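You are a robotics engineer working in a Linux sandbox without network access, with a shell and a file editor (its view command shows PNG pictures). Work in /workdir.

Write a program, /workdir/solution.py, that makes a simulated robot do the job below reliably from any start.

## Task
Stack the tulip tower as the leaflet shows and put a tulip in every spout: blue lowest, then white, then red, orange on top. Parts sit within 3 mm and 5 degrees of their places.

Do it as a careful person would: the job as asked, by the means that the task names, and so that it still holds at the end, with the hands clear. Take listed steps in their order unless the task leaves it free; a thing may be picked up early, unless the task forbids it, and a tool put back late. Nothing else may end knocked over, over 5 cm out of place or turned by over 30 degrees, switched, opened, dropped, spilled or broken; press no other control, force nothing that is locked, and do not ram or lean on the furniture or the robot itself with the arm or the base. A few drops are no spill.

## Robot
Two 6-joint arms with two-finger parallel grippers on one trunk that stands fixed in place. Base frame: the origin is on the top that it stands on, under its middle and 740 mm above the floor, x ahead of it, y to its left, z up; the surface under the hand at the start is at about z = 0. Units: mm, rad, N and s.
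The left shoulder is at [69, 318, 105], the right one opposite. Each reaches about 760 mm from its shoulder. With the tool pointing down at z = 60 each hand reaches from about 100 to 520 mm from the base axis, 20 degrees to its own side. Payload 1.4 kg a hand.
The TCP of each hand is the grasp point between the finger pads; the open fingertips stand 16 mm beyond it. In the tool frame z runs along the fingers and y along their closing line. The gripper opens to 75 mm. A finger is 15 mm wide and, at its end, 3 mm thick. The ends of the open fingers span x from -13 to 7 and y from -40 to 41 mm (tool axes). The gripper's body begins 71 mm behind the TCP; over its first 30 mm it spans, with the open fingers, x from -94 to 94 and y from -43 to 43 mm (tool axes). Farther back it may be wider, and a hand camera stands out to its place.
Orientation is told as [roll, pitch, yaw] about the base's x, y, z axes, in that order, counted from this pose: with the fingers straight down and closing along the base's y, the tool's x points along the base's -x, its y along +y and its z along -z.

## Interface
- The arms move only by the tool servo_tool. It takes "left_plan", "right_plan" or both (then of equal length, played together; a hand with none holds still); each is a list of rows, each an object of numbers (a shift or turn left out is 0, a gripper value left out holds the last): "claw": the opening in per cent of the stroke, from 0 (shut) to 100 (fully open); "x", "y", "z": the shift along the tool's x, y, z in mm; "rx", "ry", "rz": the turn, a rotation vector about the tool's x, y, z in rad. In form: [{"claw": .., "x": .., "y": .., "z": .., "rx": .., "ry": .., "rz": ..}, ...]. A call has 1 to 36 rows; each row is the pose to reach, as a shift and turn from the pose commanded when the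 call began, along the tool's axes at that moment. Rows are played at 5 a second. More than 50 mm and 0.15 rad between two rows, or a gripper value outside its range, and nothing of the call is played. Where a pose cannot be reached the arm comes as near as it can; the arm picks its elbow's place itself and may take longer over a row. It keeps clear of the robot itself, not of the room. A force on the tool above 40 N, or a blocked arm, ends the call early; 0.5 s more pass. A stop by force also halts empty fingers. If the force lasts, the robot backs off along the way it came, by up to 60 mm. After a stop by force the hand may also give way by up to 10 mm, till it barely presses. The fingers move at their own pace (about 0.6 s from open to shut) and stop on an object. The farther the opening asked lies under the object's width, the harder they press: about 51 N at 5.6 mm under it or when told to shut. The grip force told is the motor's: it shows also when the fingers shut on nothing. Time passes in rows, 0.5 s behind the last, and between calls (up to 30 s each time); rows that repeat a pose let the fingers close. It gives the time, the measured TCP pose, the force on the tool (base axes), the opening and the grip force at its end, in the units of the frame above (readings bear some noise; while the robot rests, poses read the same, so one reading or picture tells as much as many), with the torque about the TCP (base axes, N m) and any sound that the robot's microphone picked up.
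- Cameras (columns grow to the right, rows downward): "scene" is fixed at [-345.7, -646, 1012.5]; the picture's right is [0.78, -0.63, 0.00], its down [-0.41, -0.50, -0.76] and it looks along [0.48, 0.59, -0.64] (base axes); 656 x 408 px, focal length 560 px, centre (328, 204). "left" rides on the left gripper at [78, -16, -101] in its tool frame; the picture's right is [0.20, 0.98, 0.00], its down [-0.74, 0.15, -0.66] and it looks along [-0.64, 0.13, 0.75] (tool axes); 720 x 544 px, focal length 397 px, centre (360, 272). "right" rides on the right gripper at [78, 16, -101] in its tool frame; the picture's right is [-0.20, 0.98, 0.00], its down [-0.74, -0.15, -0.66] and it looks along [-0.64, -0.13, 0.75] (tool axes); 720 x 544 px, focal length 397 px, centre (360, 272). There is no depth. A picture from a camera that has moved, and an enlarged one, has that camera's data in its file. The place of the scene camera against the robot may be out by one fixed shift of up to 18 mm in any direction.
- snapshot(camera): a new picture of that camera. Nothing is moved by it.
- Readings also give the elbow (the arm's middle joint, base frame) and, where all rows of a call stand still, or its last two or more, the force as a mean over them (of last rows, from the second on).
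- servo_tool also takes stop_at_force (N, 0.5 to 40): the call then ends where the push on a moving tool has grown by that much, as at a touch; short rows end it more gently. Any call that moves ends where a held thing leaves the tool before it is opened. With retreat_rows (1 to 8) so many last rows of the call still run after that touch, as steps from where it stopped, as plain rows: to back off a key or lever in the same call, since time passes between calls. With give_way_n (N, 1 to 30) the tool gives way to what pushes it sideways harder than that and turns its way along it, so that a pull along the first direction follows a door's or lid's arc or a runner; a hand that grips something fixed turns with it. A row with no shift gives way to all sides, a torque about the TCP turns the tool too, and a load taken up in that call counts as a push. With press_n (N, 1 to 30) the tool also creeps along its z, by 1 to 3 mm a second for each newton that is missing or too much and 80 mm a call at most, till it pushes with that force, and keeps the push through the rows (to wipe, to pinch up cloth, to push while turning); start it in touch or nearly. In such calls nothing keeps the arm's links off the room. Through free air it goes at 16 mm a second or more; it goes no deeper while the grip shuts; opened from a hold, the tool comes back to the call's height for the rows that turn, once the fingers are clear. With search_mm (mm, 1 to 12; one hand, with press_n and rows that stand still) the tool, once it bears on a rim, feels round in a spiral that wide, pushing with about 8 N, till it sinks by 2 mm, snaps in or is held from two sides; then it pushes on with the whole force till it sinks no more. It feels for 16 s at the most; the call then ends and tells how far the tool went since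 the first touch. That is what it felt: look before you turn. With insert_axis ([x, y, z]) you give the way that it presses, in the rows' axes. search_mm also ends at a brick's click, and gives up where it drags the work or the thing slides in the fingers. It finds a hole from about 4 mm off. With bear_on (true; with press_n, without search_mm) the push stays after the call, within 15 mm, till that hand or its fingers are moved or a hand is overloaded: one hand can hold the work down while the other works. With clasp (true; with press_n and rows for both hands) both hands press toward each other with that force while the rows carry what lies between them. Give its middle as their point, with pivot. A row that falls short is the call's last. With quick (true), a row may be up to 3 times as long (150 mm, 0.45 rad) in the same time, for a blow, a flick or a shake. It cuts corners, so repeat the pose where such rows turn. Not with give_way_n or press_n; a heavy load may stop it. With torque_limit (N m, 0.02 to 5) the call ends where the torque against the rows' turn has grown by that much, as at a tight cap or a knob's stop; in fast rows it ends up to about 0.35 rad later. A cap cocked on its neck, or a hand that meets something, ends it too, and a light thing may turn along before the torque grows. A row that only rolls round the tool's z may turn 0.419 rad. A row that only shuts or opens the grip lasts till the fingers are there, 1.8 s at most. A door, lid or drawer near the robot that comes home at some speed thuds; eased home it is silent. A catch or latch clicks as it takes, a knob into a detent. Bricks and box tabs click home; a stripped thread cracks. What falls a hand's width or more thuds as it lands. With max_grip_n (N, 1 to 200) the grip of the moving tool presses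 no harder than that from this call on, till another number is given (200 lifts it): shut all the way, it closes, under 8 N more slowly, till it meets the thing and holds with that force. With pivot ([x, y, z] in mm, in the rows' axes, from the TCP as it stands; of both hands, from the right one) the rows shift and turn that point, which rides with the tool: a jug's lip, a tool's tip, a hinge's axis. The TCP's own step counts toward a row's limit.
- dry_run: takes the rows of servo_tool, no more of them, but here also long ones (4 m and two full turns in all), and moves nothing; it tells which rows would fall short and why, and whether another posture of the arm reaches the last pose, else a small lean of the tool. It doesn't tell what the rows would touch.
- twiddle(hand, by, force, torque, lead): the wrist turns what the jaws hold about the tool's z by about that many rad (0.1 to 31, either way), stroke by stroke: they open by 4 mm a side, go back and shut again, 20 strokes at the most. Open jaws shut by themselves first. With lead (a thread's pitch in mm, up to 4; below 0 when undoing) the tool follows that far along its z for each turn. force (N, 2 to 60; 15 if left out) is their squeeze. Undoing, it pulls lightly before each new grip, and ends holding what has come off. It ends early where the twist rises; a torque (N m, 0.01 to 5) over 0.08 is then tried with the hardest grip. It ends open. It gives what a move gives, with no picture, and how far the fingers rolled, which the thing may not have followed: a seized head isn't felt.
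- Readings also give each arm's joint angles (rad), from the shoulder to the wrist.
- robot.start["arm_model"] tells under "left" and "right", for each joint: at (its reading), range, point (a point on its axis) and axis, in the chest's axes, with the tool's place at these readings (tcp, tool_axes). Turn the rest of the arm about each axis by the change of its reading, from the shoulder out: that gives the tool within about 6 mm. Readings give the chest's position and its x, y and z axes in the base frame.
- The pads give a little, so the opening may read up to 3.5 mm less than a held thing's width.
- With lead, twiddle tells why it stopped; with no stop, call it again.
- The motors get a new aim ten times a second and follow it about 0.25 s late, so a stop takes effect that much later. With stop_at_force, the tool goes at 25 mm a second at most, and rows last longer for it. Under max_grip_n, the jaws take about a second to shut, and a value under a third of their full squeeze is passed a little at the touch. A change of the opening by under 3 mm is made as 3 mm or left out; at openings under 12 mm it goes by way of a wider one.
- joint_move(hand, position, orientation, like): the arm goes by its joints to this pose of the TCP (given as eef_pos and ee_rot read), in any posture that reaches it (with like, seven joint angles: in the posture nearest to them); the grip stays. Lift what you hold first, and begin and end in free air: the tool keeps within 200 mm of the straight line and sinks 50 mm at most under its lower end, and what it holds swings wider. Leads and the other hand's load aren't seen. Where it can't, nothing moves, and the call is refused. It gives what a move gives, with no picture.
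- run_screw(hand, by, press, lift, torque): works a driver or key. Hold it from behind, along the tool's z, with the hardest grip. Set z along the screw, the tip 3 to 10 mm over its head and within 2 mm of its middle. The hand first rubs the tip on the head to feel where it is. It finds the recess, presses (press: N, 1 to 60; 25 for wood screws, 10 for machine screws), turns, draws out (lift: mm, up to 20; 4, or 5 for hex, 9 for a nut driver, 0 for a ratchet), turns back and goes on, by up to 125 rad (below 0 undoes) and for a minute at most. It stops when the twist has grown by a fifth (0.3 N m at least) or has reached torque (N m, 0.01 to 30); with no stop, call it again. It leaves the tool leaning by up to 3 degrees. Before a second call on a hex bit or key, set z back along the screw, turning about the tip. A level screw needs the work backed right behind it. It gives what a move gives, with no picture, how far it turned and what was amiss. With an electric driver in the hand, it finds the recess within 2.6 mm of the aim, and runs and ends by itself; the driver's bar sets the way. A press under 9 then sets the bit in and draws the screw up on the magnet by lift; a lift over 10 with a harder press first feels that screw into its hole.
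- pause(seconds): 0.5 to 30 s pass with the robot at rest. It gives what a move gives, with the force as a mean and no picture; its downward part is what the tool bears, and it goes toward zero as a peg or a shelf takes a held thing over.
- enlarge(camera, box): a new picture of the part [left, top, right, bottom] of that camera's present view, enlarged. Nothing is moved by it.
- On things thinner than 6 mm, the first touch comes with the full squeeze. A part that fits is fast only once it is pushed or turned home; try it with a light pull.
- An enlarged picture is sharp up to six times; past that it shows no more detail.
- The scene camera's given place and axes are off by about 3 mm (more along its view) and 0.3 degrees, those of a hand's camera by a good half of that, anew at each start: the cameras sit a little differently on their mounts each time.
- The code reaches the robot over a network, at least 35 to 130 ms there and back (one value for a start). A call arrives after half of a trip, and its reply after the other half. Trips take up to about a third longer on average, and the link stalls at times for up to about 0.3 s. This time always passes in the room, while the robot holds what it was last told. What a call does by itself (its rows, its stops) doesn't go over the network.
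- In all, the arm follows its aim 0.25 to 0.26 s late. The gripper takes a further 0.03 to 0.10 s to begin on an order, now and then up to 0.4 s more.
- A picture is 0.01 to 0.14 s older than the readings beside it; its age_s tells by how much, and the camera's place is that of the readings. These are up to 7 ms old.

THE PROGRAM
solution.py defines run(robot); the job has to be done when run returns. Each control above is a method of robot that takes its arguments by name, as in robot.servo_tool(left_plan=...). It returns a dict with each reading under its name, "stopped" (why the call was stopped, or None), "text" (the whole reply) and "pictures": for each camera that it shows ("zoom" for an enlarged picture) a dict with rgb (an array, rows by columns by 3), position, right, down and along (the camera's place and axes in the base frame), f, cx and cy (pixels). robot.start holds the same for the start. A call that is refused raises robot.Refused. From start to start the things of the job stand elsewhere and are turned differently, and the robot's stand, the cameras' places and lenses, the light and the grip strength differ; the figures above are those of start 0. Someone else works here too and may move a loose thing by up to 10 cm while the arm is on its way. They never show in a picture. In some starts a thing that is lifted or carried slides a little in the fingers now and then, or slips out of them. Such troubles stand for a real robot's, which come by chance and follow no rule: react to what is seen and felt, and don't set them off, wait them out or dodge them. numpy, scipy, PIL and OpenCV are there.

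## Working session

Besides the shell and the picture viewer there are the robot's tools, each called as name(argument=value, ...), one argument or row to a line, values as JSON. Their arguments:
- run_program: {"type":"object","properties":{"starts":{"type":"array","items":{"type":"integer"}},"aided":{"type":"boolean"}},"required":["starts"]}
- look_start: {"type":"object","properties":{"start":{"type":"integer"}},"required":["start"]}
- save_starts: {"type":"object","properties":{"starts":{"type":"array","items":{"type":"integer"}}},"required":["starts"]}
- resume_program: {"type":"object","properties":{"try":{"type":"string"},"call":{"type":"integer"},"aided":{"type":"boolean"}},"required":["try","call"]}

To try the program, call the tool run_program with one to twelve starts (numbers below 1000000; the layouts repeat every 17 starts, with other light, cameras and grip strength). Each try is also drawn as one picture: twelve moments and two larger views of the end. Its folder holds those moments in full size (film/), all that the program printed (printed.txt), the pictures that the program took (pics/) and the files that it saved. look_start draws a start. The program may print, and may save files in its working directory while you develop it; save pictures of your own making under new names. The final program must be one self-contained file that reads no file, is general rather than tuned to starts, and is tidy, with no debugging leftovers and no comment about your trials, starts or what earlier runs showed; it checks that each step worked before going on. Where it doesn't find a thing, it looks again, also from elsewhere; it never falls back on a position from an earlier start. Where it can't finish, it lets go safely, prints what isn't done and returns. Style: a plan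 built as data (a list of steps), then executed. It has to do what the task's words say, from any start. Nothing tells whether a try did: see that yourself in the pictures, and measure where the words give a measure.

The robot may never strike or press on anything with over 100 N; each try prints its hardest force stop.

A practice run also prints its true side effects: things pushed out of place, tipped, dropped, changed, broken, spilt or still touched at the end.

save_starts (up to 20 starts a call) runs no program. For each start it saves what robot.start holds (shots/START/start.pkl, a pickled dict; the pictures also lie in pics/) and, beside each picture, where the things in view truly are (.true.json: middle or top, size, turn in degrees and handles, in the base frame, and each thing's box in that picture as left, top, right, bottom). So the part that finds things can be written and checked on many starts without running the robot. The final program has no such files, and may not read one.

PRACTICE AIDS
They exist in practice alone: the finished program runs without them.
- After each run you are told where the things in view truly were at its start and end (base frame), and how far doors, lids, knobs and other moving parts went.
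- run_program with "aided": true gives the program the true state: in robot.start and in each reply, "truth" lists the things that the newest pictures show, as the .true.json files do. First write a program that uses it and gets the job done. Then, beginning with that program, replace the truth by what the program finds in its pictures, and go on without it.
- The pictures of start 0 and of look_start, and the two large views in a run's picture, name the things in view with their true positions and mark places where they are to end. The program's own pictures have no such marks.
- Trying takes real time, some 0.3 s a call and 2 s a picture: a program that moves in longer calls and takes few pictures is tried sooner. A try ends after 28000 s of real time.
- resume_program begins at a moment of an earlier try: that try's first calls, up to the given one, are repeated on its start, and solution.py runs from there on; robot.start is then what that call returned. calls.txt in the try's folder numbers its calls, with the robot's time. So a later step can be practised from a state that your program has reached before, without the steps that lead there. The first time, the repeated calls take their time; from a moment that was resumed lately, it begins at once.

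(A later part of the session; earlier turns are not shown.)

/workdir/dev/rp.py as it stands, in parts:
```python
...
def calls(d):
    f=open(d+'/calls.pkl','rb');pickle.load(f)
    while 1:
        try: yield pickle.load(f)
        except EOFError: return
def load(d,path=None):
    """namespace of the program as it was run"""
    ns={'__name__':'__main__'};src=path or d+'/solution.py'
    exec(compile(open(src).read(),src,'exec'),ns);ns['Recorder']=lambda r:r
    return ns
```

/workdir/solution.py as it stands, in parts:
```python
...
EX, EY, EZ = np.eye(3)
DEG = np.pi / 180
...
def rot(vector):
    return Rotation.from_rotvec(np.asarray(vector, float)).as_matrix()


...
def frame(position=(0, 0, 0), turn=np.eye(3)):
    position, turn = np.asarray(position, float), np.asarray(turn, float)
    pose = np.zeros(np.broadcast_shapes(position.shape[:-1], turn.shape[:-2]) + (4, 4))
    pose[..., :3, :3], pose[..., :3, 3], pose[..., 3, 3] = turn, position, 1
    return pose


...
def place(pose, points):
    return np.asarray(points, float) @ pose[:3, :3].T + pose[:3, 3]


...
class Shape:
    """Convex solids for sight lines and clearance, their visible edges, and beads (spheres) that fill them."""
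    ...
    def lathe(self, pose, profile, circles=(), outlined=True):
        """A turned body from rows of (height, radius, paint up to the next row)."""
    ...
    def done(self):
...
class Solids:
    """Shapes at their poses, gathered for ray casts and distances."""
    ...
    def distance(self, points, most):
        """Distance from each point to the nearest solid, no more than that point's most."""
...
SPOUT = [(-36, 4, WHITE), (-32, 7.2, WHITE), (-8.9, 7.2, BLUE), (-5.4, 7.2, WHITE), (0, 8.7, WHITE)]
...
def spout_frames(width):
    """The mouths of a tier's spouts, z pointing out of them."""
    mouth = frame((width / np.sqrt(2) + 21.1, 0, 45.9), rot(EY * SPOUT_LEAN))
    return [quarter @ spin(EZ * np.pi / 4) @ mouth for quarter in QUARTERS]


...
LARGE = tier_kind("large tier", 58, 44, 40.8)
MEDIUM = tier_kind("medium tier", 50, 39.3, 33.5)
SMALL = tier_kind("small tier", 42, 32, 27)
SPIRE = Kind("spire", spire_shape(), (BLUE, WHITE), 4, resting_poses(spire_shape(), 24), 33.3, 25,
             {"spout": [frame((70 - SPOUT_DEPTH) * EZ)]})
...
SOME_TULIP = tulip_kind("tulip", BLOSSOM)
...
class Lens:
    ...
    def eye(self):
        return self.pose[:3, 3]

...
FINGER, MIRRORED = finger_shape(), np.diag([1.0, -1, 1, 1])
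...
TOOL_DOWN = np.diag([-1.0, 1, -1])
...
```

```bash
cd /workdir/dev && cat p8*.py p9*.py
```

```text
# ---------------------------------------------------------------- the bench: what is known of it, and looking at it

SPOTS = np.array([(x, y, 0.0) for x in range(60, 670, 15) for y in range(-600, 760, 15)])
CHINA = [PLINTH, LARGE, MEDIUM, SMALL, SPIRE]
LEAFLET_ZONE = Shape()
LEAFLET_ZONE.hull([(x, y, z) for x, z in ((400, 0), (540, 275), (800, 275), (800, 0)) for y in (-700, 800)], BLACK)
LEAFLET_ZONE.done()
BLOSSOM_POINTS = np.concatenate([ring(8) * radius + EZ * z for radius in (3, 7) for z in (93, 99, 105)])
SEEN, SURE = 0.27, 0.45
SEARCHES = [((0, 8, 6, 4, 3, 2, 1.5), 4), ((0, 16, 12, 9, 7, 5, 4, 3, 2, 1.5), 10)]


class Bench:
    """The robot, the things whose places it knows, and the groups of things that it misses, by their kinds."""

    def __init__(self, robot):
        self.robot, self.rng = robot, np.random.default_rng(0)
        self.arms = [Arm(robot, name) for name in SIDES]
        picture = robot.start["pictures"]["scene"]
        self.scene = Lens("scene", picture, Body(camera_pose(picture), pivot=np.zeros(3)))
        holders = [[holder] + [seated(SOME_TULIP, holder, seat) for seat in HOLDER.seats["hole"]]
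                   for holder in (standing(HOLDER), standing(HOLDER))]
        groups = [[standing(LEAFLET)]] + holders + [[standing(kind)] for kind in CHINA]
        self.things, self.missing = [], {whole(group): group for group in groups}
        self.leaflet = groups[0][0]

    def other(self, arm):
        return self.arms[1 - self.arms.index(arm)]

    def nearest_arm(self, point):
        return min(self.arms, key=lambda arm: norm(point - arm.shoulder))

    def all(self, *kinds):
        return [thing for thing in self.things if thing.kind in kinds]

    def group(self, thing):
        """A thing with all that sits on it."""
        return [thing] + [other for other in self.things if thing in other.chain()[1:]]

    def fixtures(self):
        stands = [arm.errors[STAND] for arm in self.arms]
        return [(MAST, step_pose(np.mean(stands, 0)))] + [
            (PEDESTAL, step_pose(stand) @ frame(arm.shoulder)) for arm, stand in zip(self.arms, stands)]

    def bodies(self):
        """All that can hide something."""
        fixed = [Body(pose, shape=shape) for shape, pose in self.fixtures()]
        return self.things + fixed + [body for arm in self.arms for body in arm.bodies()]

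    def scenery(self, but=()):
        """All that stands in the arms' way."""
        unknown = [(LEAFLET_ZONE, np.eye(4))] if self.leaflet not in self.things else []
        return self.fixtures() + unknown + [(thing.shape, thing.pose) for thing in self.things if thing not in but]

    def space(self, arm, avoid=()):
        """The room of an arm, in which the other one is also avoided at some postures."""
        other, load = self.other(arm), arm.load and (arm.load.shape, arm.load.local)
        shapes = [shape for links in other.frames(np.array([other.angles, *avoid])) for shape in other.shapes(links)]
        return Space(arm, self.scenery([arm.load]), arm.gap, load, shapes)

    def move(self, arm, goals):
        """Takes an arm to the first of some postures to which there is a clear way."""
        space = self.space(arm)
        for goal in goals:
            if travel(goal, arm.angles) < 1:
                return
            for corners in space.routes(arm.angles, goal, self.rng):
                path = space.pace(corners)
                if arm.allows(path):
                    return arm.drive(path)
        raise Trouble(f"no clear way for the {arm.name} arm")

    def station(self, arm, merit, targets=(), avoid=(), company=None):
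        """Takes an arm to a clear posture of high merit that faces one of the targets, if there are any.

        The merit is a function of its lens there and of the solids that would then be about, with company in
        place of the other arm if given.
        """
        space = self.space(arm, avoid)
        options = [facing(arm, self.rng, target) for target in targets]
        options = np.r_[[arm.angles], self.rng.permutation(np.concatenate([np.zeros((0, 6))] + options))[:400],
                        some_postures(arm, self.rng, 40 if options else 300)]
        room = np.minimum(space.clearance(options) - ROOM, space.height(options) - CRUISE) - arm.spare
        options = options[room >= min(5, room.max())][:200]
        rest = self.scenery() + (company or self.other(arm).shapes())
        merits = [merit(arm.lens.at(links[6] @ arm.camera.local), Solids(rest + arm.shapes(links)))
                  for links in arm.frames(options)]
        away = travel(options, arm.angles)
        self.move(arm, options[np.argsort(away / 6000 + 0.03 * (away > 1) - merits)[:4]])

    def picture(self, lens, centre=None, radius=None):
        """A new picture, enlarged to a ball if one is given."""
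        zoom = 1 if centre is None else min(lens.size[1] / 2 / (radius * lens.scale(centre)), 6)
        if zoom < 1.3:
            picture = self.robot.snapshot(camera=lens.name)["pictures"][lens.name]
        else:
            half = lens.size / 2 / zoom
            middle = np.clip(lens.project(centre), half, lens.size - half)
            box = np.rint([middle - half, middle + half]).astype(int).ravel().tolist()
            picture = self.robot.enlarge(camera=lens.name, box=box)["pictures"]["zoom"]
        if lens is not self.scene:
            return View(lens.name, picture, lens.camera)
        return View(lens.name, picture, Body(np.eye(4), spread(2, 0.03), pivot=np.zeros(3), parent=lens.camera))

    def fit(self, views, groups, needed=()):
        """Fits groups of things to views, without the views that don't agree. Gives the fit if the needed things show."""
        for thing in {link for group in groups for body in group for link in body.chain() if isinstance(link, Thing)}:
            thing.loosen()
        for blurs, sigmas in SEARCHES:
            fit = Fit([(view, group) for view in views for group in groups], self.bodies(), blurs, sigmas)
            sound = [view for view in views if fit.expected(view=view) < 30 or fit.share(view=view) > SEEN]
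            if sound == views and min(fit.share(thing) for thing in needed or [None]) > SEEN:
                for arm in self.arms:
                    if arm.tool in fit.slots:
                        arm.learn()
                return fit
            fit.undo()
        return self.fit(sound, groups, needed) if 0 < len(sound) < len(views) else None

    def orient(self, arm):
        """Finds where a hand truly is from the known things in its view. Gives that view, or None if none showed."""
        view = self.picture(arm.lens)
        return view if self.fit([view], [[thing for thing in self.things if thing is not self.leaflet]]) else None

    def inspect(self, arm, thing, shun):
        """Looks at a thing from nearby and above, but not from the places to shun, to which this one is added."""
        points = place(thing.pose, BLOSSOM_POINTS if thing.kind.is_tulip else thing.shape.vertices[::3])

        def merit(lens, solids):
            seen = lens.sees(points, solids, 20 if thing.kind.is_tulip else 2 * thing.shape.reach).mean()
            again = sum(np.exp(-norm(lens.eye - eye) / 120) for eye in shun)
            return seen * (1 + unit(lens.eye - thing.centre)[2]) * lens.scale(thing.centre) ** 0.3 - min(again, 0.6)

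        self.station(arm, merit, [points.mean(0)])
        shun.append(arm.lens.eye)
        return self.orient(arm)

    def scan(self, lens, wide, spots, fallen):
        """Seeks the missing things at spots in a wide view. Gives each thing found, with the view that shows it."""
        found = []
        for telltales in dict.fromkeys(kind.telltales for kind in self.missing):
            barren = []
            while kinds := [kind for kind in self.missing if kind.telltales == telltales]:
                results, model = [(0, None, None, None)], kinds[len(kinds) // 2]
                size = max(kind.shape.reach for kind in kinds) + 45
                for spot in leads(wide, model, spots, self.bodies())[:len(barren) + 3]:
                    if results[-1][0] < SURE and all(norm(spot - other) > 40 for other in barren):
                        view = wide if model.shape is LEAFLET.shape else self.picture(lens, spot + model.shape.middle * EZ, size)
                        share, kind, pose = recognise(view, kinds, spot, self.bodies(), fallen)
                        results.append((share, kind, pose, view))
                        if 0.15 < share < SURE:
                            middle = place(pose, kind.shape.middle) * (1, 1, 0)
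                            results.append((*recognise(view, kinds, middle, self.bodies(), fallen), view))
                        barren += [spot] * int(max(share, results[-1][0]) < SEEN)
                share, kind, pose, view = max(results, key=lambda result: result[0])
                if share < SEEN:
                    break
                group = self.missing.pop(kind)
                group[0].local = pose
                group[0].doubt = table_doubt(group[0], 4, 2)
                self.things += group
                found.append((view, group[0]))
        return found

    def search(self, spots, fallen, lenses):
        """Seeks the missing things with some lenses in turn, each time where least has been seen."""
        samples = self.rng.permutation(spots)[:300] + 35 * EZ
        unseen, found = np.ones(len(samples)), []

        def merit(lens, solids):
            return lens.sees(samples, solids, 60) @ unseen / unseen.sum()

        for lens in lenses:
            if not self.missing:
                break
            if lens is self.scene:
                for arm in self.arms:
                    self.station(arm, lambda _, solids: 3 * merit(self.scene, solids))
                view = self.picture(lens)
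            else:
                arm = next(arm for arm in self.arms if arm.lens is lens)
                self.station(arm, merit, self.rng.choice(samples, 4, p=unseen / unseen.sum()))
                view = self.orient(arm) or self.picture(lens)
            unseen[lens.sees(samples, solids_of(self.bodies()), 60)] *= 0.05
            found += self.scan(lens, view, spots, fallen)
        return found

    def read_colours(self, tulips, views):
        """Sets down the colours of tulips as far as the views show them, and forgets those that aren't there."""
        solids, paints = solids_of(self.bodies()), np.array([*TULIPS, BLACK])
        for tulip in tulips:
            points = place(tulip.pose, BLOSSOM_POINTS)
            votes = np.concatenate([view.paint_at(paints[:, None], view.project(points[view.sees(points, solids, 20)]))
                                    for view in views], 1)
            votes = votes[:-1, (votes[-1] < 0.5) | (votes[:-1].max(0) > 0.5)]
            if votes.shape[1] > 24 and votes.mean(1).max() < 0.3:
                self.things.remove(tulip)
            elif votes.shape[1] > 24:
                tulip.kind = TULIPS[paints[votes.mean(1).argmax()]]
                tulip.shape = tulip.kind.shape

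    def read_holder(self, holder):
        """Finds out which tulip stands in which of a holder's holes."""
        self.things = [thing for thing in self.things if thing.parent is not holder]
        self.things += [seated(SOME_TULIP, holder, seat) for seat in HOLDER.seats["hole"]]
        shun, unread = [], [holder]
        while unread and len(shun) < 5:
            views = [self.inspect(self.nearest_arm(holder.centre), unread[0], shun)]
            if views[0]:
                views.append(self.picture(self.scene, holder.centre + 45 * EZ, 130))
                if self.fit(views, [self.group(holder)], [holder]):
                    self.read_colours([thing for thing in self.all(SOME_TULIP) if thing.parent is holder], views)
                    unread = [thing for thing in self.all(SOME_TULIP) if thing.parent is holder]

    def level_scene(self, found):
        """Corrects the scene camera's height and tilt by the sizes of things that stand on the table."""
        self.scene.camera.doubt = spread((0.1, 0.1, 10), (0.3, 0.3, 0.01))
        for _, thing in found:
            thing.doubt = table_doubt(thing, 20, 3)
        Fit([(view, [thing]) for view, thing in found], self.bodies()[len(self.things):], (4, 3, 2, 2, 1.5, 1.5))
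        self.scene.camera.doubt = None
        for _, thing in found:
            thing.doubt = table_doubt(thing, 2, 1)

    def survey(self):
        """Finds all things, and learns the true places of the scene camera and of the hands."""
        found = self.scan(self.scene, self.picture(self.scene), SPOTS, False)
        for arm in self.arms:
            arm.take_command()
            start = arm.tool.pose
            out = unit((start[:3, 3] - arm.shoulder) * [1, 1, 0])
            for shift, tilt, step in ((70 * EZ, 0.25, 12), (170 * EZ - 40 * out, 0.75, 25)):
                arm.glide(nudged(start, np.r_[shift, np.cross(out, EZ) * tilt], start[:3, 3]), step)
        self.level_scene(found + self.search(SPOTS, True, [self.scene] * 2))
        for arm in self.arms:
            shun, china = [], sorted(self.all(*CHINA), key=lambda thing: abs(norm(thing.centre - arm.shoulder) - 380))
            views = (self.inspect(arm, thing, shun) for thing in (china * 6)[:6])
            if len(list(itertools.islice(filter(None, views), 3))) < 2:
                raise Trouble(f"the {arm.name} hand's camera shows too little to tell where the hand is")
        self.search(SPOTS, True, ([arm.lens for arm in self.arms] + [self.scene]) * 3)
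        for holder in self.all(HOLDER):
            self.read_holder(holder)


# ---------------------------------------------------------------- choosing arms, grips and places

HOVER, CLEAR, DETOUR = 65.0, 22.0, 200.0


@dataclass
class Access:
    """How a hand takes a thing or leaves it: the thing's turn about its axis, the grip, and the way back (tool axes)."""
    arm: Arm
    cost: float
    turn: np.ndarray
    grip: np.ndarray
    back: np.ndarray
    postures: np.ndarray


@dataclass
class Place:
    """A seat on a parent, or a pose on the table."""
    parent: Thing
    seat: np.ndarray

    @property
    def pose(self):
        return self.parent.pose @ self.seat if self.parent else self.seat


def upward(pose):
    """The way out of a seat, or up from the table."""
    return pose[:3, 2] if pose[2, 2] > 0.75 else EZ


def grips_for(kind, pose=np.eye(4)):
    """Tool poses in a thing's own frame. One that lies low is taken with the fingertips."""
    low = place(pose, kind.hold * EZ)[2] < 22
    return frame(kind.hold * EZ, rot(-np.array(kind.tilts)[:, None] * DEG * EY) @ TOOL_DOWN) @ frame(-9 * EZ * low)


def accesses(space, kind, pose, grips):
    """For each grip, the best access to a thing at a pose."""
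    arm, turns = space.arm, spin(EZ * np.arange(kind.turns)[:, None] * 2 * np.pi / kind.turns)
    tools = pose @ turns @ grips[:, None]
    fingers = tools[..., :3, 2]
    rise, backs = 0 * fingers + upward(pose) * (kind.entry + CLEAR), [unit(upward(pose) - fingers), -fingers]
    shifts = [0 * rise, 0.5 * rise, rise] + [back * HOVER * share for back in backs for share in (0.35, 0.7, 1)]
    angles = arm.solve(frame(np.array(shifts)) @ tools, 0.03).reshape(9, *fingers.shape[:2], 6)
    able = ~np.isnan(angles[..., 0]) & ~np.isnan(angles[:3, ..., 0]).any(0)
    strain = np.full(able.shape, np.inf)
    if able.any():
        gaps, leeway = space.clearance(angles[able], 16), arm.leeway(angles[able])
        sore = sum(8 * np.exp(-(travel(angles[able], posture) / 100) ** 2) for posture in arm.sore)
        strain[able] = (np.where(gaps > 2.5, ((16 - gaps) / 4.5) ** 2, np.inf) + (np.maximum(0.22 - leeway, 0) / 0.08) ** 2
                        + (angles[able][:, 4] / 0.9) ** 2 + (angles[able][:, 5] / 1.3) ** 2 + sore)
    costs = np.array([np.maximum(strain[:3].max(0), strain[k:k + 3].max(0)) + k / 10 for k in (3, 6)])
    found = []
    for g, grip in enumerate(grips):
        b, t = np.unravel_index(costs[:, g].argmin(), costs[:, g].shape)
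        tilt = angle_between(-grip[:3, 2], EZ)
        found.append(Access(arm, costs[b, g, t] + ((tilt - 20 * DEG) / (35 * DEG)) ** 2 / 2, turns[t], grip,
                            backs[b][g, t] @ tools[g, t, :3, :3], angles[[0, 2, 5 + 3 * b], g, t]))
    return found


class Planner:
    """Finds which arm takes which thing where, straight or by way of a place between."""

    def __init__(self, bench):
        self.bench = bench

    def options(self, thing, pose, grips, arms=None):
        obstacles = self.bench.scenery([thing])
        return [access for arm in arms or self.bench.arms
                for access in accesses(Space(arm, obstacles, thing.kind.opening), thing.kind, pose, grips)]

    def free_places(self, parent, seat):
        taken = [thing.seat for thing in self.bench.things if thing.parent is parent]
        return [Place(parent, pose) for pose in parent.kind.seats[seat] if not any(pose is other for other in taken)]

    def stopovers(self, thing):
        """Places where a thing can wait: empty holes for a tulip, else free spots on the table."""
        bench = self.bench
        if thing.kind.is_tulip:
            return [hole for holder in bench.all(HOLDER) for hole in self.free_places(holder, "hole")]
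        spots = bench.rng.uniform((140, -300, 0), (520, 600, 0), (400, 3))
        room = thing.shape.reach + 25
        spots = spots[Solids(bench.scenery([thing])).distance(spots + 20 * EZ, np.full(len(spots), room)) >= room]
        return [Place(None, frame(spot, rot(EZ * bench.rng.uniform(0, np.pi / 2)))) for spot in spots[:40]]

    def choose(self, things, places):
        """The thing to take next, the access to it, and where to put it. The hardest straight move comes first."""
        def cheapest(takes, gives):
            return min(((take.cost + give.cost, take, give) for take, give in zip(takes, gives)), key=lambda row: row[0])

        takes = [self.options(thing, thing.pose, grips_for(thing.kind, thing.pose)) for thing in things]
        gives = [self.options(things[0], goal.pose, grips_for(things[0].kind)) for goal in places]
        costs = np.array([[min(cheapest(take, give)[0], DETOUR) for give in gives] for take in takes])
        pairs = list(zip(*linear_sum_assignment(costs)))
        straight = [(t, p) for t, p in pairs if costs[t, p] < DETOUR]
        if straight:
            t, p = max(straight, key=lambda pair: cheapest(takes[pair[0]], gives[pair[1]])[2].cost)
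            return things[t], *cheapest(takes[t], gives[p])[1:], places[p]
        detours = []
        for thing, take in zip(things, takes):
            for stop in self.stopovers(thing):
                there = self.options(thing, stop.pose, grips_for(thing.kind))
                cost, first, second = cheapest(take, there)
                detours.append((cost + min(cheapest(there, give)[0] for give in gives), thing, first, second, stop))
        if not detours or min(detour[0] for detour in detours) == np.inf:
            raise Trouble(f"no arm can bring the {things[0].kind.name} to its place")
        return min(detours, key=lambda detour: detour[0])[1:]
```

```bash
cd /workdir/dev && for f in z_dev.py x4.py dv.py rp.py w.py t7.py t8.py ed.py ../mont.py; do echo "### $f"; cat $f; done; ls ../runs
```

```text
### z_dev.py


# ---- development hooks (never part of the final program)
import pickle, time, os
from PIL import Image
np.set_printoptions(precision=1, suppress=True, linewidth=200)
_LOG = []
def LOG(*a):
    with open('dev.log', 'a') as f: print(*a, file=f)
class Recorder:
    def __init__(self, robot):
        self._r, self.start, self.Refused, self.n, self.t = robot, robot.start, robot.Refused, 0, 0
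        self.f = open('calls.pkl', 'wb'); pickle.dump(robot.start, self.f); self.truth = None
    def __getattr__(self, name):
        def call(**kw):
            try: r = getattr(self._r, name)(**kw)
            except self.Refused as e:
                pickle.dump((name, None, str(e)), self.f); LOG('REFUSED', name, e); raise
            self.n += 1; self.t = r.get('time_s', self.t)
            s = {k: v for k, v in r.items() if k != 'pictures'}
            s['pictures'] = {c: dict(p, rgb=cv2.imencode('.png', np.asarray(p['rgb']), [cv2.IMWRITE_PNG_COMPRESSION, 1])[1]) for c, p in r.get('pictures', {}).items()}
            pickle.dump((name, kw, s), self.f); self.f.flush()
            if r.get('truth'): self.truth = r['truth']
            if r.get('stopped'): LOG('STOPPED', self.n, r['stopped'])
            return r
        return call
def _draw(view, bodies, others):
    im = np.clip(255 * (view.rgb / 255) ** .8, 0, 255).astype(np.uint8).copy()
    S = solids_of(dict.fromkeys(list(bodies) + list(others)))
    for b in bodies:
        e = Edges(view, b.shape, b.pose, S, 500)
        for p, w in zip(e.pixels, e.weights):
            cv2.circle(im, tuple(np.rint(p * 16).astype(int)), 12, (0, 255, 0) if w > .5 else (255, 0, 255), -1, cv2.LINE_AA, 4)
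    return im
_fit = Bench.fit
_count = itertools.count()
DRAW = True
def _dev_fit(self, views, groups, needed=(), **o):
    k = next(_count); t = time.process_time()
    made = []
    init = Fit.__init__
    def spy(f, *a, **kw):
        init(f, *a, **kw); made.append(f)
        txt = ' '.join('%s:%.2f/%d' % (v.name[0], f.share(view=v), f.expected(view=v)) for v in views)
        txt += ' | ' + ' '.join('%s:%.2f/%d' % (b.kind.name[:5], f.share(b), f.expected(b)) for g in groups for b in g if f.expected(b) > 0)
        for a_ in self.arms:
            if a_.tool in f.slots:
                d = offset(f.before[a_.tool][0], a_.tool.local, a_.tool.anchor); txt += ' | %s %s %s' % (a_.name[0], d[:3], d[3:] / DEG)
        for b in needed:
            d = offset(f.before[b][0], b.local, b.anchor); txt += ' | %s %s %s' % (b.kind.name[:5], d[:3], d[3:] / DEG)
        LOG('  fit', k, 'call', getattr(self.robot, 'n', 0), txt, '%.1fs' % (time.process_time() - t))
        if DRAW:
            os.makedirs('fits', exist_ok=True)
            for v in views: Image.fromarray(_draw(v, [b for g in groups for b in g], self.bodies())).save('fits/%03d_%s.jpg' % (k, v.name), quality=85)
    Fit.__init__ = spy
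    try: r = _fit(self, views, groups, needed, **o)
    finally: Fit.__init__ = init
    if r is None: LOG('  fit', k, 'REJECTED')
    return r
Bench.fit = _dev_fit
_rec = recognise
def recognise(view, kinds, spot, known, fallen):
    t = time.process_time(); s, k, p = _rec(view, kinds, spot, known, fallen)
    LOG('  recognise', view.name, spot[:2], '%.2f' % s, k and (k.name, p[:3, 3], round(np.degrees(np.arccos(min(1, p[2, 2]))))), '%.1fs' % (time.process_time() - t))
    return s, k, p
KINDS = {k.name: k for k in CHINA + list(TULIPS.values()) + [SOME_TULIP, HOLDER, LEAFLET]}
def dump_world(bench, name='world.pkl'):
    th = bench.things
    pickle.dump(dict(things=[(t.kind.name, t.pose, th.index(t.parent) if t.parent in th else None, t.seat) for t in th],
                     scene=(bench.scene.camera.local, bench.scene.f), arms=[(a.errors, a.doubt, a.motors, a.way) for a in bench.arms]), open(name, 'wb'))
### x4.py


def run(robot):
    bench = Bench(Recorder(robot))
    t = time.process_time()
    try:
        bench.survey()
    finally:
        dump_world(bench)
    print([k.name for k in bench.missing], ['' .join(t.kind.name[0] for t in bench.group(h)[1:]) for h in bench.all(HOLDER)], '%.0fs' % (time.process_time() - t))
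### dv.py
import glob,pickle,json,time,sys
from PIL import Image
for f in sorted(glob.glob('/workdir/dev/p[0-9]*_*.py'),key=lambda f:f.replace('_','!')): exec(compile(open(f).read(),f,'exec'))
np.set_printoptions(precision=2,suppress=True,linewidth=200)
def draw(view,items,others=(),sc=1,gain=1):
    im=cv2.resize(np.clip(view.rgb*gain,0,255).astype(np.uint8),None,fx=sc,fy=sc,interpolation=cv2.INTER_CUBIC)
    S=Solids(list(items)+list(others))
    for sh,po in items:
        e=Edges(view,sh,po,S,3000)
        for p,w in zip(e.pixels,e.weights):
            cv2.circle(im,tuple(np.rint(((p+.5)*sc-.5)*16).astype(int)),12,(0,255,0) if w>.5 else (255,0,255),-1,cv2.LINE_AA,4)
    return im
def sheet(ims,out='/tmp/a.png',cols=3,scale=1):
    ims=[cv2.resize(i,None,fx=scale,fy=scale,interpolation=cv2.INTER_AREA) for i in ims]
    h=max(i.shape[0] for i in ims);w=max(i.shape[1] for i in ims);rows=(len(ims)+cols-1)//cols
    W=np.zeros((h*rows,w*cols,3),np.uint8)
    for k,i in enumerate(ims): W[k//cols*h:k//cols*h+i.shape[0],k%cols*w:k%cols*w+i.shape[1]]=i
    Image.fromarray(W).save(out)

def wire(view,items,im=None,gain=1):
    im=np.clip(255*(view.rgb/255)**gain,0,255).astype(np.uint8).copy() if im is None else im
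    for sh,po in items:
        for c in sh.corners:
            P=place(po,c)
            if ((P-view.eye)@view.pose[:3,2]).min()<5: continue
            cv2.polylines(im,[cv2.convexHull(np.rint(view.project(P)).astype(np.int32))],True,(0,255,0),1)
    return im
def loadpic(f):
    p=json.load(open(f[:-4]+'.json'));p['rgb']=np.array(Image.open(f).convert('RGB'));return p
def fixed(p,name='scene'): return View(name,p,Body(camera_pose(p)))
### rp.py
"""replay helper: from rp import *; R=Replay(dir)"""
import pickle,cv2,numpy as np,os,sys
class End(BaseException): pass
class Replay:
    class Refused(Exception): pass
    def __init__(s,d,stop=None,strict=True):
        s.f=open(d+'/calls.pkl','rb');s.start=pickle.load(s.f);s.n=0;s.stop=stop;s.strict=strict
    def __getattr__(s,name):
        def call(**kw):
            if s.stop and s.n>=s.stop: raise End()
            try: nm,k,r=pickle.load(s.f)
            except EOFError: raise End()
            if nm!=name: print('DIVERGED at',s.n+1,nm,name);raise End()
            if k is None: raise s.Refused(r)
            s.n+=1;s.last=r
            r['pictures']={c:dict(p,rgb=cv2.imdecode(p['rgb'],1)) for c,p in r['pictures'].items()}
            return r
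        return call
def calls(d):
    f=open(d+'/calls.pkl','rb');pickle.load(f)
    while 1:
        try: yield pickle.load(f)
        except EOFError: return
def load(d,path=None):
    """namespace of the program as it was run"""
    ns={'__name__':'__main__'};src=path or d+'/solution.py'
    exec(compile(open(src).read(),src,'exec'),ns);ns['Recorder']=lambda r:r
    return ns
### w.py
from dv import *
KINDS = {k.name: k for k in CHINA + list(TULIPS.values()) + [SOME_TULIP, HOLDER, LEAFLET]}
def world(d):
    s=int(d.split('start')[1])
    class R: start=pickle.load(open(d+'/calls.pkl','rb'))
    b=Bench(R);W=pickle.load(open(d+'/world.pkl','rb'));b.missing={}
    for name,pose,par,seat in W['things']:
        b.things.append(standing(KINDS[name],pose) if par is None else None)
    for k,(name,pose,par,seat) in enumerate(W['things']):
        if par is not None:
            P=b.things[par];seat=min(sum(P.kind.seats.values(),[]),key=lambda s:abs(s-seat).sum());b.things[k]=seated(KINDS[name],P,seat)
    b.leaflet=b.all(LEAFLET)[0];b.scene.camera.local=W['scene'][0]
    for a,(e,D,m,w) in zip(b.arms,W['arms']): a.errors,a.doubt,a.motors,a.way=e,D,m,w;a.aim=m;a.predict()
    return b
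### t7.py
from w import *
PLAN=[(LARGE,PLINTH,'top'),(MEDIUM,LARGE,'top'),(SMALL,MEDIUM,'top'),(SPIRE,SMALL,'top')]+4*[(TULIPS[BLUE],LARGE,'spout')]+4*[(TULIPS[WHITE],MEDIUM,'spout')]+4*[(TULIPS[RED],SMALL,'spout')]+[(TULIPS[ORANGE],SPIRE,'spout')]
for d in sys.argv[1:]:
    b=world(d);P=Planner(b);t=time.time();out=[]
    for kind,on,seat in PLAN:
        par=b.all(on)[0]
        for _ in range(3):
            things=[x for x in b.all(kind) if x.parent is not par]
            if not things: out.append('NONE');break
            try: th,take,give,goal=P.choose(things,P.free_places(par,seat))
            except Trouble: out.append('FAIL-'+kind.name[:3]);goal=P.free_places(par,seat)[0];th=things[0];take=None
            b.things.remove(th);b.things.append(seated(kind,goal.parent,goal.seat) if goal.parent else standing(kind,goal.seat))
            if take: out.append('%s%s%d:%.0f+%.0f'%('' if goal.parent is par else '>',take.arm.name[0].upper(),round(np.degrees(np.arctan2(take.grip[0,2],-take.grip[2,2]))),take.cost,give.cost))
            if goal.parent is par: break
    print(d.split('start')[1],b.all(PLINTH)[0].pose[:2,3].round(),*out,'%.0fs'%(time.time()-t),flush=True)
### t8.py
from w import *
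def diag(b,kind,pose,but,tilts,label):
    for arm in b.arms:
        sp=Space(arm,b.scenery(but),kind.opening);turns=spin(EZ*np.arange(kind.turns*2 if kind.is_tulip else 4)[:,None]*2*np.pi/(kind.turns*2 if kind.is_tulip else 4));out=[]
        for a in tilts:
            T=pose@turns@frame(kind.hold*EZ,rot(-a*DEG*EY)@TOOL_DOWN)
            q=arm.solve(T,0.0);ok=~np.isnan(q[:,0])
            q2=arm.solve(frame(upward(pose)*(kind.entry+10))@T,0.0);ok2=ok&~np.isnan(q2[:,0])
            if ok.any():
                c=sp.clearance(q[ok2]) if ok2.any() else [];
                out.append('%d:%d/%d/%s'%(a,ok.sum(),ok2.sum(),'%.0f,%.2f'%(max(c),np.minimum(arm.leeway(q[ok2]),arm.leeway(q2[ok2]))[np.argmax(c)]) if len(c) else '-'))
        print(label,arm.name[0],*out)
def build(b):
    par=b.all(PLINTH)[0]
    for k in (LARGE,MEDIUM,SMALL,SPIRE):
        old=b.all(k)[0];b.things.remove(old);par=seated(k,par,par.kind.seats['top'][0]);b.things.append(par)
if __name__=='__main__':
    b=world('../runs/017_start0');sp=b.all(SPIRE)[0]
    for k in (LARGE,MEDIUM,SMALL): b.things.remove(b.all(k)[0])
    diag(b,SPIRE,sp.pose,[sp],range(0,90,8),'spire pick')
    diag(b,SPIRE,b.all(PLINTH)[0].pose@frame(204*EZ),[sp],range(0,90,8),'spire place')
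    b=world('../runs/017_start7');s=b.all(SMALL)[0];b.things.remove(b.all(MEDIUM)[0]);print(s.pose)
    diag(b,SMALL,s.pose,[s],range(-30,100,10),'tipped')
    b=world('../runs/017_start7');build(b)
    for k in (LARGE,MEDIUM,SMALL,SPIRE):
        t=b.all(k)[0]
        for seat in t.kind.seats['spout']:
            p=t.pose@seat
            if k is SPIRE or (p[0,2]<0 and p[1,2]>0): diag(b,SOME_TULIP,p,[],range(-80,140,10),k.name[:5])
### ed.py
def sub(f,a,b):
    s=open(f).read(); assert s.count(a)==1,(f,a[:60],s.count(a)); open(f,'w').write(s.replace(a,b))
def cut(f,a,b,new=''):
    """replace from the start of a up to (not including) b"""
    s=open(f).read(); assert s.count(a)==1,(f,a[:60],s.count(a)); i=s.index(a); j=len(s) if b is None else s.index(b,i+1); open(f,'w').write(s[:i]+new+s[j:])
### ../mont.py
import sys
from PIL import Image
def mont(files,out,cols=2,scale=1.0):
    ims=[Image.open(f).convert('RGB') for f in files]
    ims=[i.resize((int(i.width*scale),int(i.height*scale)),Image.LANCZOS) for i in ims]
    w=max(i.width for i in ims);h=max(i.height for i in ims)
    rows=(len(ims)+cols-1)//cols
    W=Image.new('RGB',(w*cols,h*rows))
    for k,i in enumerate(ims): W.paste(i,((k%cols)*w,(k//cols)*h))
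    W.save(out)
if __name__=='__main__':
    mont(sys.argv[4:],sys.argv[1],int(sys.argv[2]),float(sys.argv[3]))
002_start1
003_start1
006_start0
007_start0
008_start0
009_start0
009_start17
010_start0
011_start0
012_start0
013_start0
014_start1
015_start0
015_start1
015_start2
015_start22
015_start27
015_start28
015_start3
015_start38
015_start6
015_start7
015_start8
015_start9
016_start0
016_start7
017_start0
017_start1
017_start2
017_start22
017_start3
017_start38
017_start6
017_start7
017_start8
```

View /workdir/start0/pics/000_scene.png

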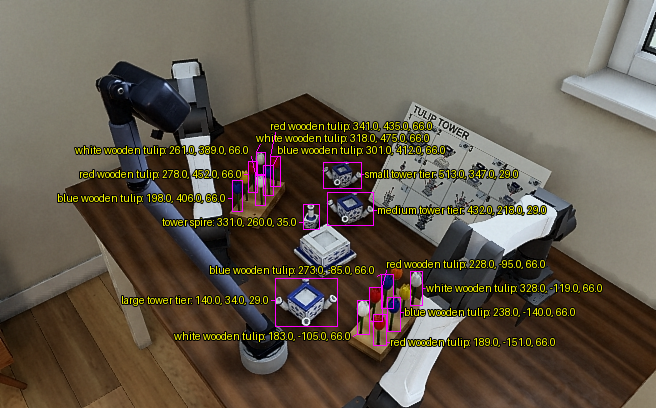

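```bash
cd /workdir && export OMP_NUM_THREADS=1 OPENBLAS_NUM_THREADS=1 && python - <<'E'
import json,glob,pickle,numpy as np
seen=set()
for s in [0,1,2,3,38,22,6,7,8,9,27,28,12,47,14,15,67]:
    d={}
    for f in glob.glob(f'shots/{s}/pics/*.true.json')+glob.glob(f'shots/{s}/*.true.json'):
        t=json.load(open(f))
        t=t['things'] if isinstance(t,dict) and 'things' in t else t
        for x in t:
            if 'tulip' not in x['name'] or 'tower' in x['name']: d[x['name']]=x
    print(s,s%17,' | '.join('%s %s %s'%(k.replace('tower ','')[:9],[round(v) for v in (x.get('middle') or x.get('top'))],x.get('turn_deg',x.get('turn'))) for k,x in sorted(d.items())))
st=pickle.load(open('shots/0/start.pkl','rb'));print(np.round(st['arm_model']['left']['range'],2).tolist())
E
cd dev; python t8.py
```

```text
spire pick l 0:2/2/10,0.46 8:2/2/9,0.57 16:2/2/9,0.68 24:2/2/9,0.78 32:2/2/8,0.71 40:2/2/2,0.63 48:2/2/-1,0.49 56:2/2/-9,0.40 64:2/2/-24,0.28 72:2/2/-43,0.13 80:1/1/-61,0.11
spire pick r 40:1/1/9,0.02 48:1/1/4,0.50 56:1/1/-5,0.75 64:2/2/-25,0.12 72:2/2/-43,0.17 80:2/2/-61,0.07 88:2/2/-78,0.01
spire place l 24:1/0/- 32:1/1/60,0.13 40:2/1/60,0.27 48:2/2/60,0.40 56:2/2/60,0.55 64:2/2/60,0.53 72:2/2/60,0.41 80:1/1/60,0.30 88:1/1/60,0.23
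spire place r 40:1/0/- 48:1/1/60,0.48 56:1/1/60,0.78 64:2/1/60,0.74 72:2/2/60,0.15 80:2/2/60,0.02 88:1/1/60,0.61
[[ -0.5    0.68  -0.53 131.94]
 [ -0.47  -0.73  -0.5  476.81]
 [ -0.73   0.     0.69  10.93]
 [  0.     0.     0.     1.  ]]
tipped l -30:2/2/-7,0.51 -20:1/1/-15,0.38 -10:1/1/-21,0.27 0:1/1/-21,0.19
tipped r
large l -50:1/0/- -40:5/0/- -30:4/0/- 20:11/0/- 30:12/0/- 40:11/7/22,0.06 50:5/3/15,0.04 60:2/2/-2,0.02
large r 80:4/0/- 90:9/6/8,0.11 100:12/9/-5,0.52 110:13/12/-3,0.51 120:14/13/-13,0.50 130:15/14/-23,0.24
mediu l 40:7/0/- 50:2/1/23,0.03 60:1/0/-
mediu r 90:8/0/- 100:11/8/16,0.46 110:12/11/6,0.42 120:14/12/3,0.45 130:15/13/-9,0.35
small l
small r 90:5/0/- 100:9/5/23,0.27 110:11/8/17,0.33 120:13/11/8,0.41 130:15/12/-7,0.25
spire l 50:5/0/- 60:7/5/55,0.03 70:4/3/57,0.02 80:1/1/59,0.05 130:1/1/-9,0.00
spire r 80:6/0/- 90:12/8/60,0.30 100:15/13/49,0.60 110:15/14/29,0.64 120:15/14/11,0.43 130:14/14/-8,0.16Traceback (most recent call last):
  File "<stdin>", line 10, in <module>
  File "<stdin>", line 10, in <genexpr>
TypeError: 'NoneType' object is not iterable
```

```bash
cd /workdir && ls shots/0 shots/0/pics; head -c 700 shots/0/pics/*scene*.true.json
```

```text
shots/0:
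pics
start.pkl

shots/0/pics:
000_left.json
000_left.png
000_left.true.json
000_right.json
000_right.png
000_right.true.json
000_scene.json
000_scene.png
000_scene.true.json
{"time_s": 0.0, "things": [{"name": "large tower tier", "centre": [140.0, 34.0, 29.0], "size": [104.0, 104.0, 58.0], "yaw": -172.0, "tilt": 0, "foot_top_z": [0.0, 58.0], "box": [275, 278, 337, 326]}, {"name": "medium tower tier", "centre": [432.0, 218.0, 29.0], "size": [96.0, 96.0, 58.0], "yaw": -9.0, "tilt": 0, "foot_top_z": [0.0, 58.0], "box": [327, 192, 373, 225]}, {"name": "small tower tier", "centre": [513.0, 347.0, 29.0], "size": [88.0, 88.0, 58.0], "yaw": -11.0, "tilt": 0, "foot_top_z": [0.0, 58.0], "box": [323, 162, 361, 188]}, {"name": "tower spire", "centre": [331.0, 260.0, 35.0], "size": [33.0, 33.0, 70.0], "yaw": 34.0, "tilt": 0, "foot_top_z": [0.0, 70.0], "box": [303, 204, 319, 
```

```bash
cd /workdir && python - <<'E'
import json,glob,pickle,numpy as np
for s in [0,1,2,3,38,22,6,7,8,9,27,28,12,47,14,15,67]:
    d={}
    for f in glob.glob(f'shots/{s}/pics/*.true.json'):
        for x in json.load(open(f))['things']:
            if 'wooden tulip' not in x['name']: d[x['name']]=x
    print(s,s%17,' | '.join('%s %d,%d y%d%s'%(k.replace('tower ','')[:6],*x['centre'][:2],x['yaw'],' T%d'%x['tilt'] if x['tilt'] else '') for k,x in sorted(d.items())))
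st=pickle.load(open('shots/0/start.pkl','rb'));print(np.round(st['arm_model']['left']['range'],2).tolist())
E
```

```text
0 0 large  140,34 y-172 | medium 432,218 y-9 | small  513,347 y-11 | spire 331,260 y34
1 1 large  121,-124 y-125 | medium 445,128 y-6 | small  199,64 y-160 | spire 474,-99 y150
2 2 large  151,444 y-150 | medium 435,570 y47 | small  438,201 y-93 | spire 383,-60 y-61
3 3 large  140,-95 y-122 | medium 328,232 y179 | small  136,143 y65 | spire 502,113 y-123
38 4 large  335,100 y0 | medium 479,275 y149 | small  222,417 y-164 | spire 479,90 y-101
22 5 large  315,-26 y-138 | medium 476,486 y-156 | small  464,295 y-167 | spire 219,138 y41
6 6 large  172,170 y-77 | medium 445,408 y-77 | small  386,622 y-52 | spire 219,18 y-69
7 7 large  193,143 y-20 | medium 229,457 y39 | small  114,457 y-137 T47 | spire 122,-141 y-133
8 8 large  414,108 y171 | medium 441,420 y-82 | small  198,298 y164 | spire 172,197 y-1
9 9 large  270,-49 y-36 | medium 544,420 y-116 | small  371,337 y-107 | spire 161,216 y-96
27 10 large  267,-217 y-83 | medium 449,87 y-66 | small  170,71 y-4 | spire 369,-200 y-29
28 11 large  183,-41 y-93 | medium 339,197 y2 | small  163,119 y-69 | spire 457,-58 y78
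12 12 large  191,144 y2 | medium 487,447 y-9 | small  500,298 y61 | spire 265,40 y154
47 13 large  252,33 y-9 | medium 372,356 y-46 | small  190,384 y-168 | spire 176,-80 y-92
14 14 large  167,-151 y108 | medium 445,-324 y20 | small  213,192 y-63 | spire 434,17 y-91
15 15 large  224,-104 y-26 | medium 441,396 y-141 | small  203,270 y44 | spire 219,70 y165
67 16 large  193,206 y67 | medium 477,352 y-115 | small  529,605 y114 | spire 298,148 y158
[[-2.58, 3.02], [-1.54, 2.06], [0.0, 0.0], [0.03, 3.05], [-1.54, 1.54], [0.03, 3.11], [-2.06, 2.06]]
```

```bash
cd /workdir/dev && export OMP_NUM_THREADS=1 OPENBLAS_NUM_THREADS=1 && cat > t9.py <<'E'
from dv import *
for k in (LARGE,MEDIUM,SMALL,SPIRE,SOME_TULIP): print(k.name,[ (round(np.degrees(np.arctan2(p[0,2],p[2,2]))),p[:3,3].round(1).tolist()) for p in k.rests])
for k in (LARGE,SMALL):
    sp=Shape()
    for m in spout_frames(k.width): sp.lathe(m,SPOUT)
    S=Solids([(sp.done(),np.eye(4))])
    for hold,back in ((42,0),(42,6),(46,6),(50,6),(34,6),(26,6),(20,6)):
        out=[]
        for t in range(-180,180,12):
            G=frame(hold*EZ,rot(-t*DEG*EY)@TOOL_DOWN)@frame(-back*EZ)
            c=[]
            for op in (k.width,k.width+8,k.opening):
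              for r in (0,10,20,35):
                P=place(G@frame((0,op/2,-r)),FINGER.beads[:,:3]);c.append((S.distance(P,np.full(len(P),40.))-FINGER.beads[:,3]).min())
            out.append('%3.0f'%min(c))
        print(k.name[:3],hold,back,*out)
    print(' '*8,*['%3d'%abs(t) for t in range(-180,180,12)])
E
python t9.py; python - <<'E'
import sys; sys.path.insert(0,'/workdir/dev')
from rp import *
for d in ('017_start7','016_start7','015_start0','007_start0','006_start0'):
    try:
        for n,k,r in calls('/workdir/runs/'+d):
            if n=='dry_run' or (k and 'out of reach' in r['text']): print(d,n,r['text'][:600]);break
    except Exception as e: print(d,e)
E
grep -l dry_run /workdir/runs/*/solution.py
```

```text
large tier [(0, [0.0, 0.0, 0.0]), (44, [-20.3, 0.0, 14.3]), (-180, [-0.0, 0.0, 58.0])]
medium tier [(0, [0.0, 0.0, 0.0]), (47, [-21.4, 0.0, 13.3]), (-180, [-0.0, 0.0, 58.0])]
small tier [(0, [0.0, 0.0, 0.0]), (48, [-21.6, 0.0, 10.8]), (-180, [-0.0, 0.0, 58.0])]
spire [(0, [0.0, 0.0, 0.0]), (90, [-35.0, 0.0, 16.6]), (-180, [0.0, 0.0, 70.0])]
tulip [(85, [-57.2, 0.0, 2.4])]
lar 42 0  -8  -4   2  -1  -6  -9  -9 -11 -11 -12 -10 -10  -6  -7  -1   7  12  15  14  11   4  -3  -9 -11  -9  -8 -10 -13 -10  -9
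lar 42 6  -5   0   6  -1  -7 -11 -13 -12 -10 -10 -10  -7  -6  -3   5  11  17  20  18  11   4  -4  -9  -9 -13 -12 -11  -8  -9  -7
lar 46 6  -6  -2   4  -2  -8 -12 -11 -12 -10  -8  -8  -5  -5   0   7  13  19  21  20  15   7  -0  -6 -10 -11 -11 -13  -9  -9  -8
lar 50 6 -10  -5   3  -4  -8 -10 -11 -11 -11 -10  -9  -5  -3   4  10  16  21  23  23  17  11   3  -4  -9  -9 -10 -11 -11 -11 -10
lar 34 6  -3   3   8   4  -2  -7 -10 -12 -10 -10  -9 -11  -7  -6  -2   5  13  16  13   5  -3  -7  -9 -12 -11  -9  -9  -9  -8  -6
lar 26 6   3   8  11   8   3  -2  -5  -9 -12 -10 -10  -9 -11  -7  -5  -1   8  14   8  -1  -6 -10 -11 -11  -9  -8  -9  -6  -6  -3
lar 20 6   7  10  13  11   7   2  -2  -6  -9 -12 -11  -9  -9  -9  -6  -2   5  11   5  -5 -11 -12 -11 -10  -8 -10  -7  -6  -4   2
         180 168 156 144 132 120 108  96  84  72  60  48  36  24  12   0  12  24  36  48  60  72  84  96 108 120 132 144 156 168
sma 42 0  -8  -6  -4  -6 -10 -12 -11 -10 -10  -9  -8  -8  -6  -5  -2   1   6   8   7   6  -0  -6  -8  -9 -11 -12 -10 -10  -9  -8
sma 42 6  -8  -5  -2  -5  -6  -7  -7  -9  -9 -10  -9  -8  -5  -5  -1   5  10  13  11   6   1  -4  -8  -7  -7  -7  -9 -10  -9  -9
sma 46 6  -8  -6  -3  -6  -8  -8  -8  -9 -10  -8  -8  -6  -4  -2   2   8  12  15  13   9   3  -1  -6  -8  -8  -8  -8  -8 -10  -9
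sma 50 6 -10  -5  -4  -8 -11  -9  -8  -8  -9  -8  -6  -5  -4   1   5  10  14  16  16  12   7   1  -3  -8  -7  -9 -11  -9  -9  -8
sma 34 6  -4  -1   1  -2  -5  -9  -9 -10 -10 -10  -9  -7  -9  -6  -4  -0   5   9   7   0  -4  -9  -8  -9  -9 -11 -10  -7  -8  -7
sma 26 6  -3   0   4   2  -1  -5  -7 -10 -10  -9 -10  -8  -8  -9  -6  -3   3   7   2  -5  -8  -8 -10  -9 -10  -8  -8  -7  -5  -3
sma 20 6   1   5   6   5   2  -1  -4  -7 -10 -10  -8  -9  -9  -9 -10  -5  -2   4  -2  -7  -8 -11  -9  -9  -9  -7  -8  -5  -3  -2
         180 168 156 144 132 120 108  96  84  72  60  48  36  24  12   0  12  24  36  48  60  72  84  96 108 120 132 144 156 168
017_start7 servo_tool time_s: 105.6
left_eef_pos: [490.6, 72.8, 302.0]
left_ee_rot: [1.225, -1.225, -1.627]
left_wrist_force: [-3.8, 1.4, -3.1]
left_ft_torque: [-0.07, -0.06, -0.04]
left_finger_gap: 75.0
left_gripper_force: 0.0
left_joint angles: [0.578, -0.059, 0.0, 1.861, -0.113, 1.766, -0.304]
left_elbow: [63.9, 297.8, 369.3]
left hand out of reach, approached as far as the arm can: row 4 (row 4: the arm would meet the other arm; short by 8.0 mm and 0.07 rad)
right_eef_pos: [-2.5, 161.5, 311.5]
right_ee_rot: [0.682, -0.243, 0.318]
right_wrist_force: [0.0, -1.1, 0.3]
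right_ft_torque: [0.01, 0.01, -0.04]
right_fin
015_start0 [Errno 2] No such file or directory: '/workdir/runs/015_start0/calls.pkl'
007_start0 [Errno 2] No such file or directory: '/workdir/runs/007_start0/calls.pkl'
006_start0 [Errno 2] No such file or directory: '/workdir/runs/006_start0/calls.pkl'
/workdir/runs/006_start0/solution.py
/workdir/runs/007_start0/solution.py
```

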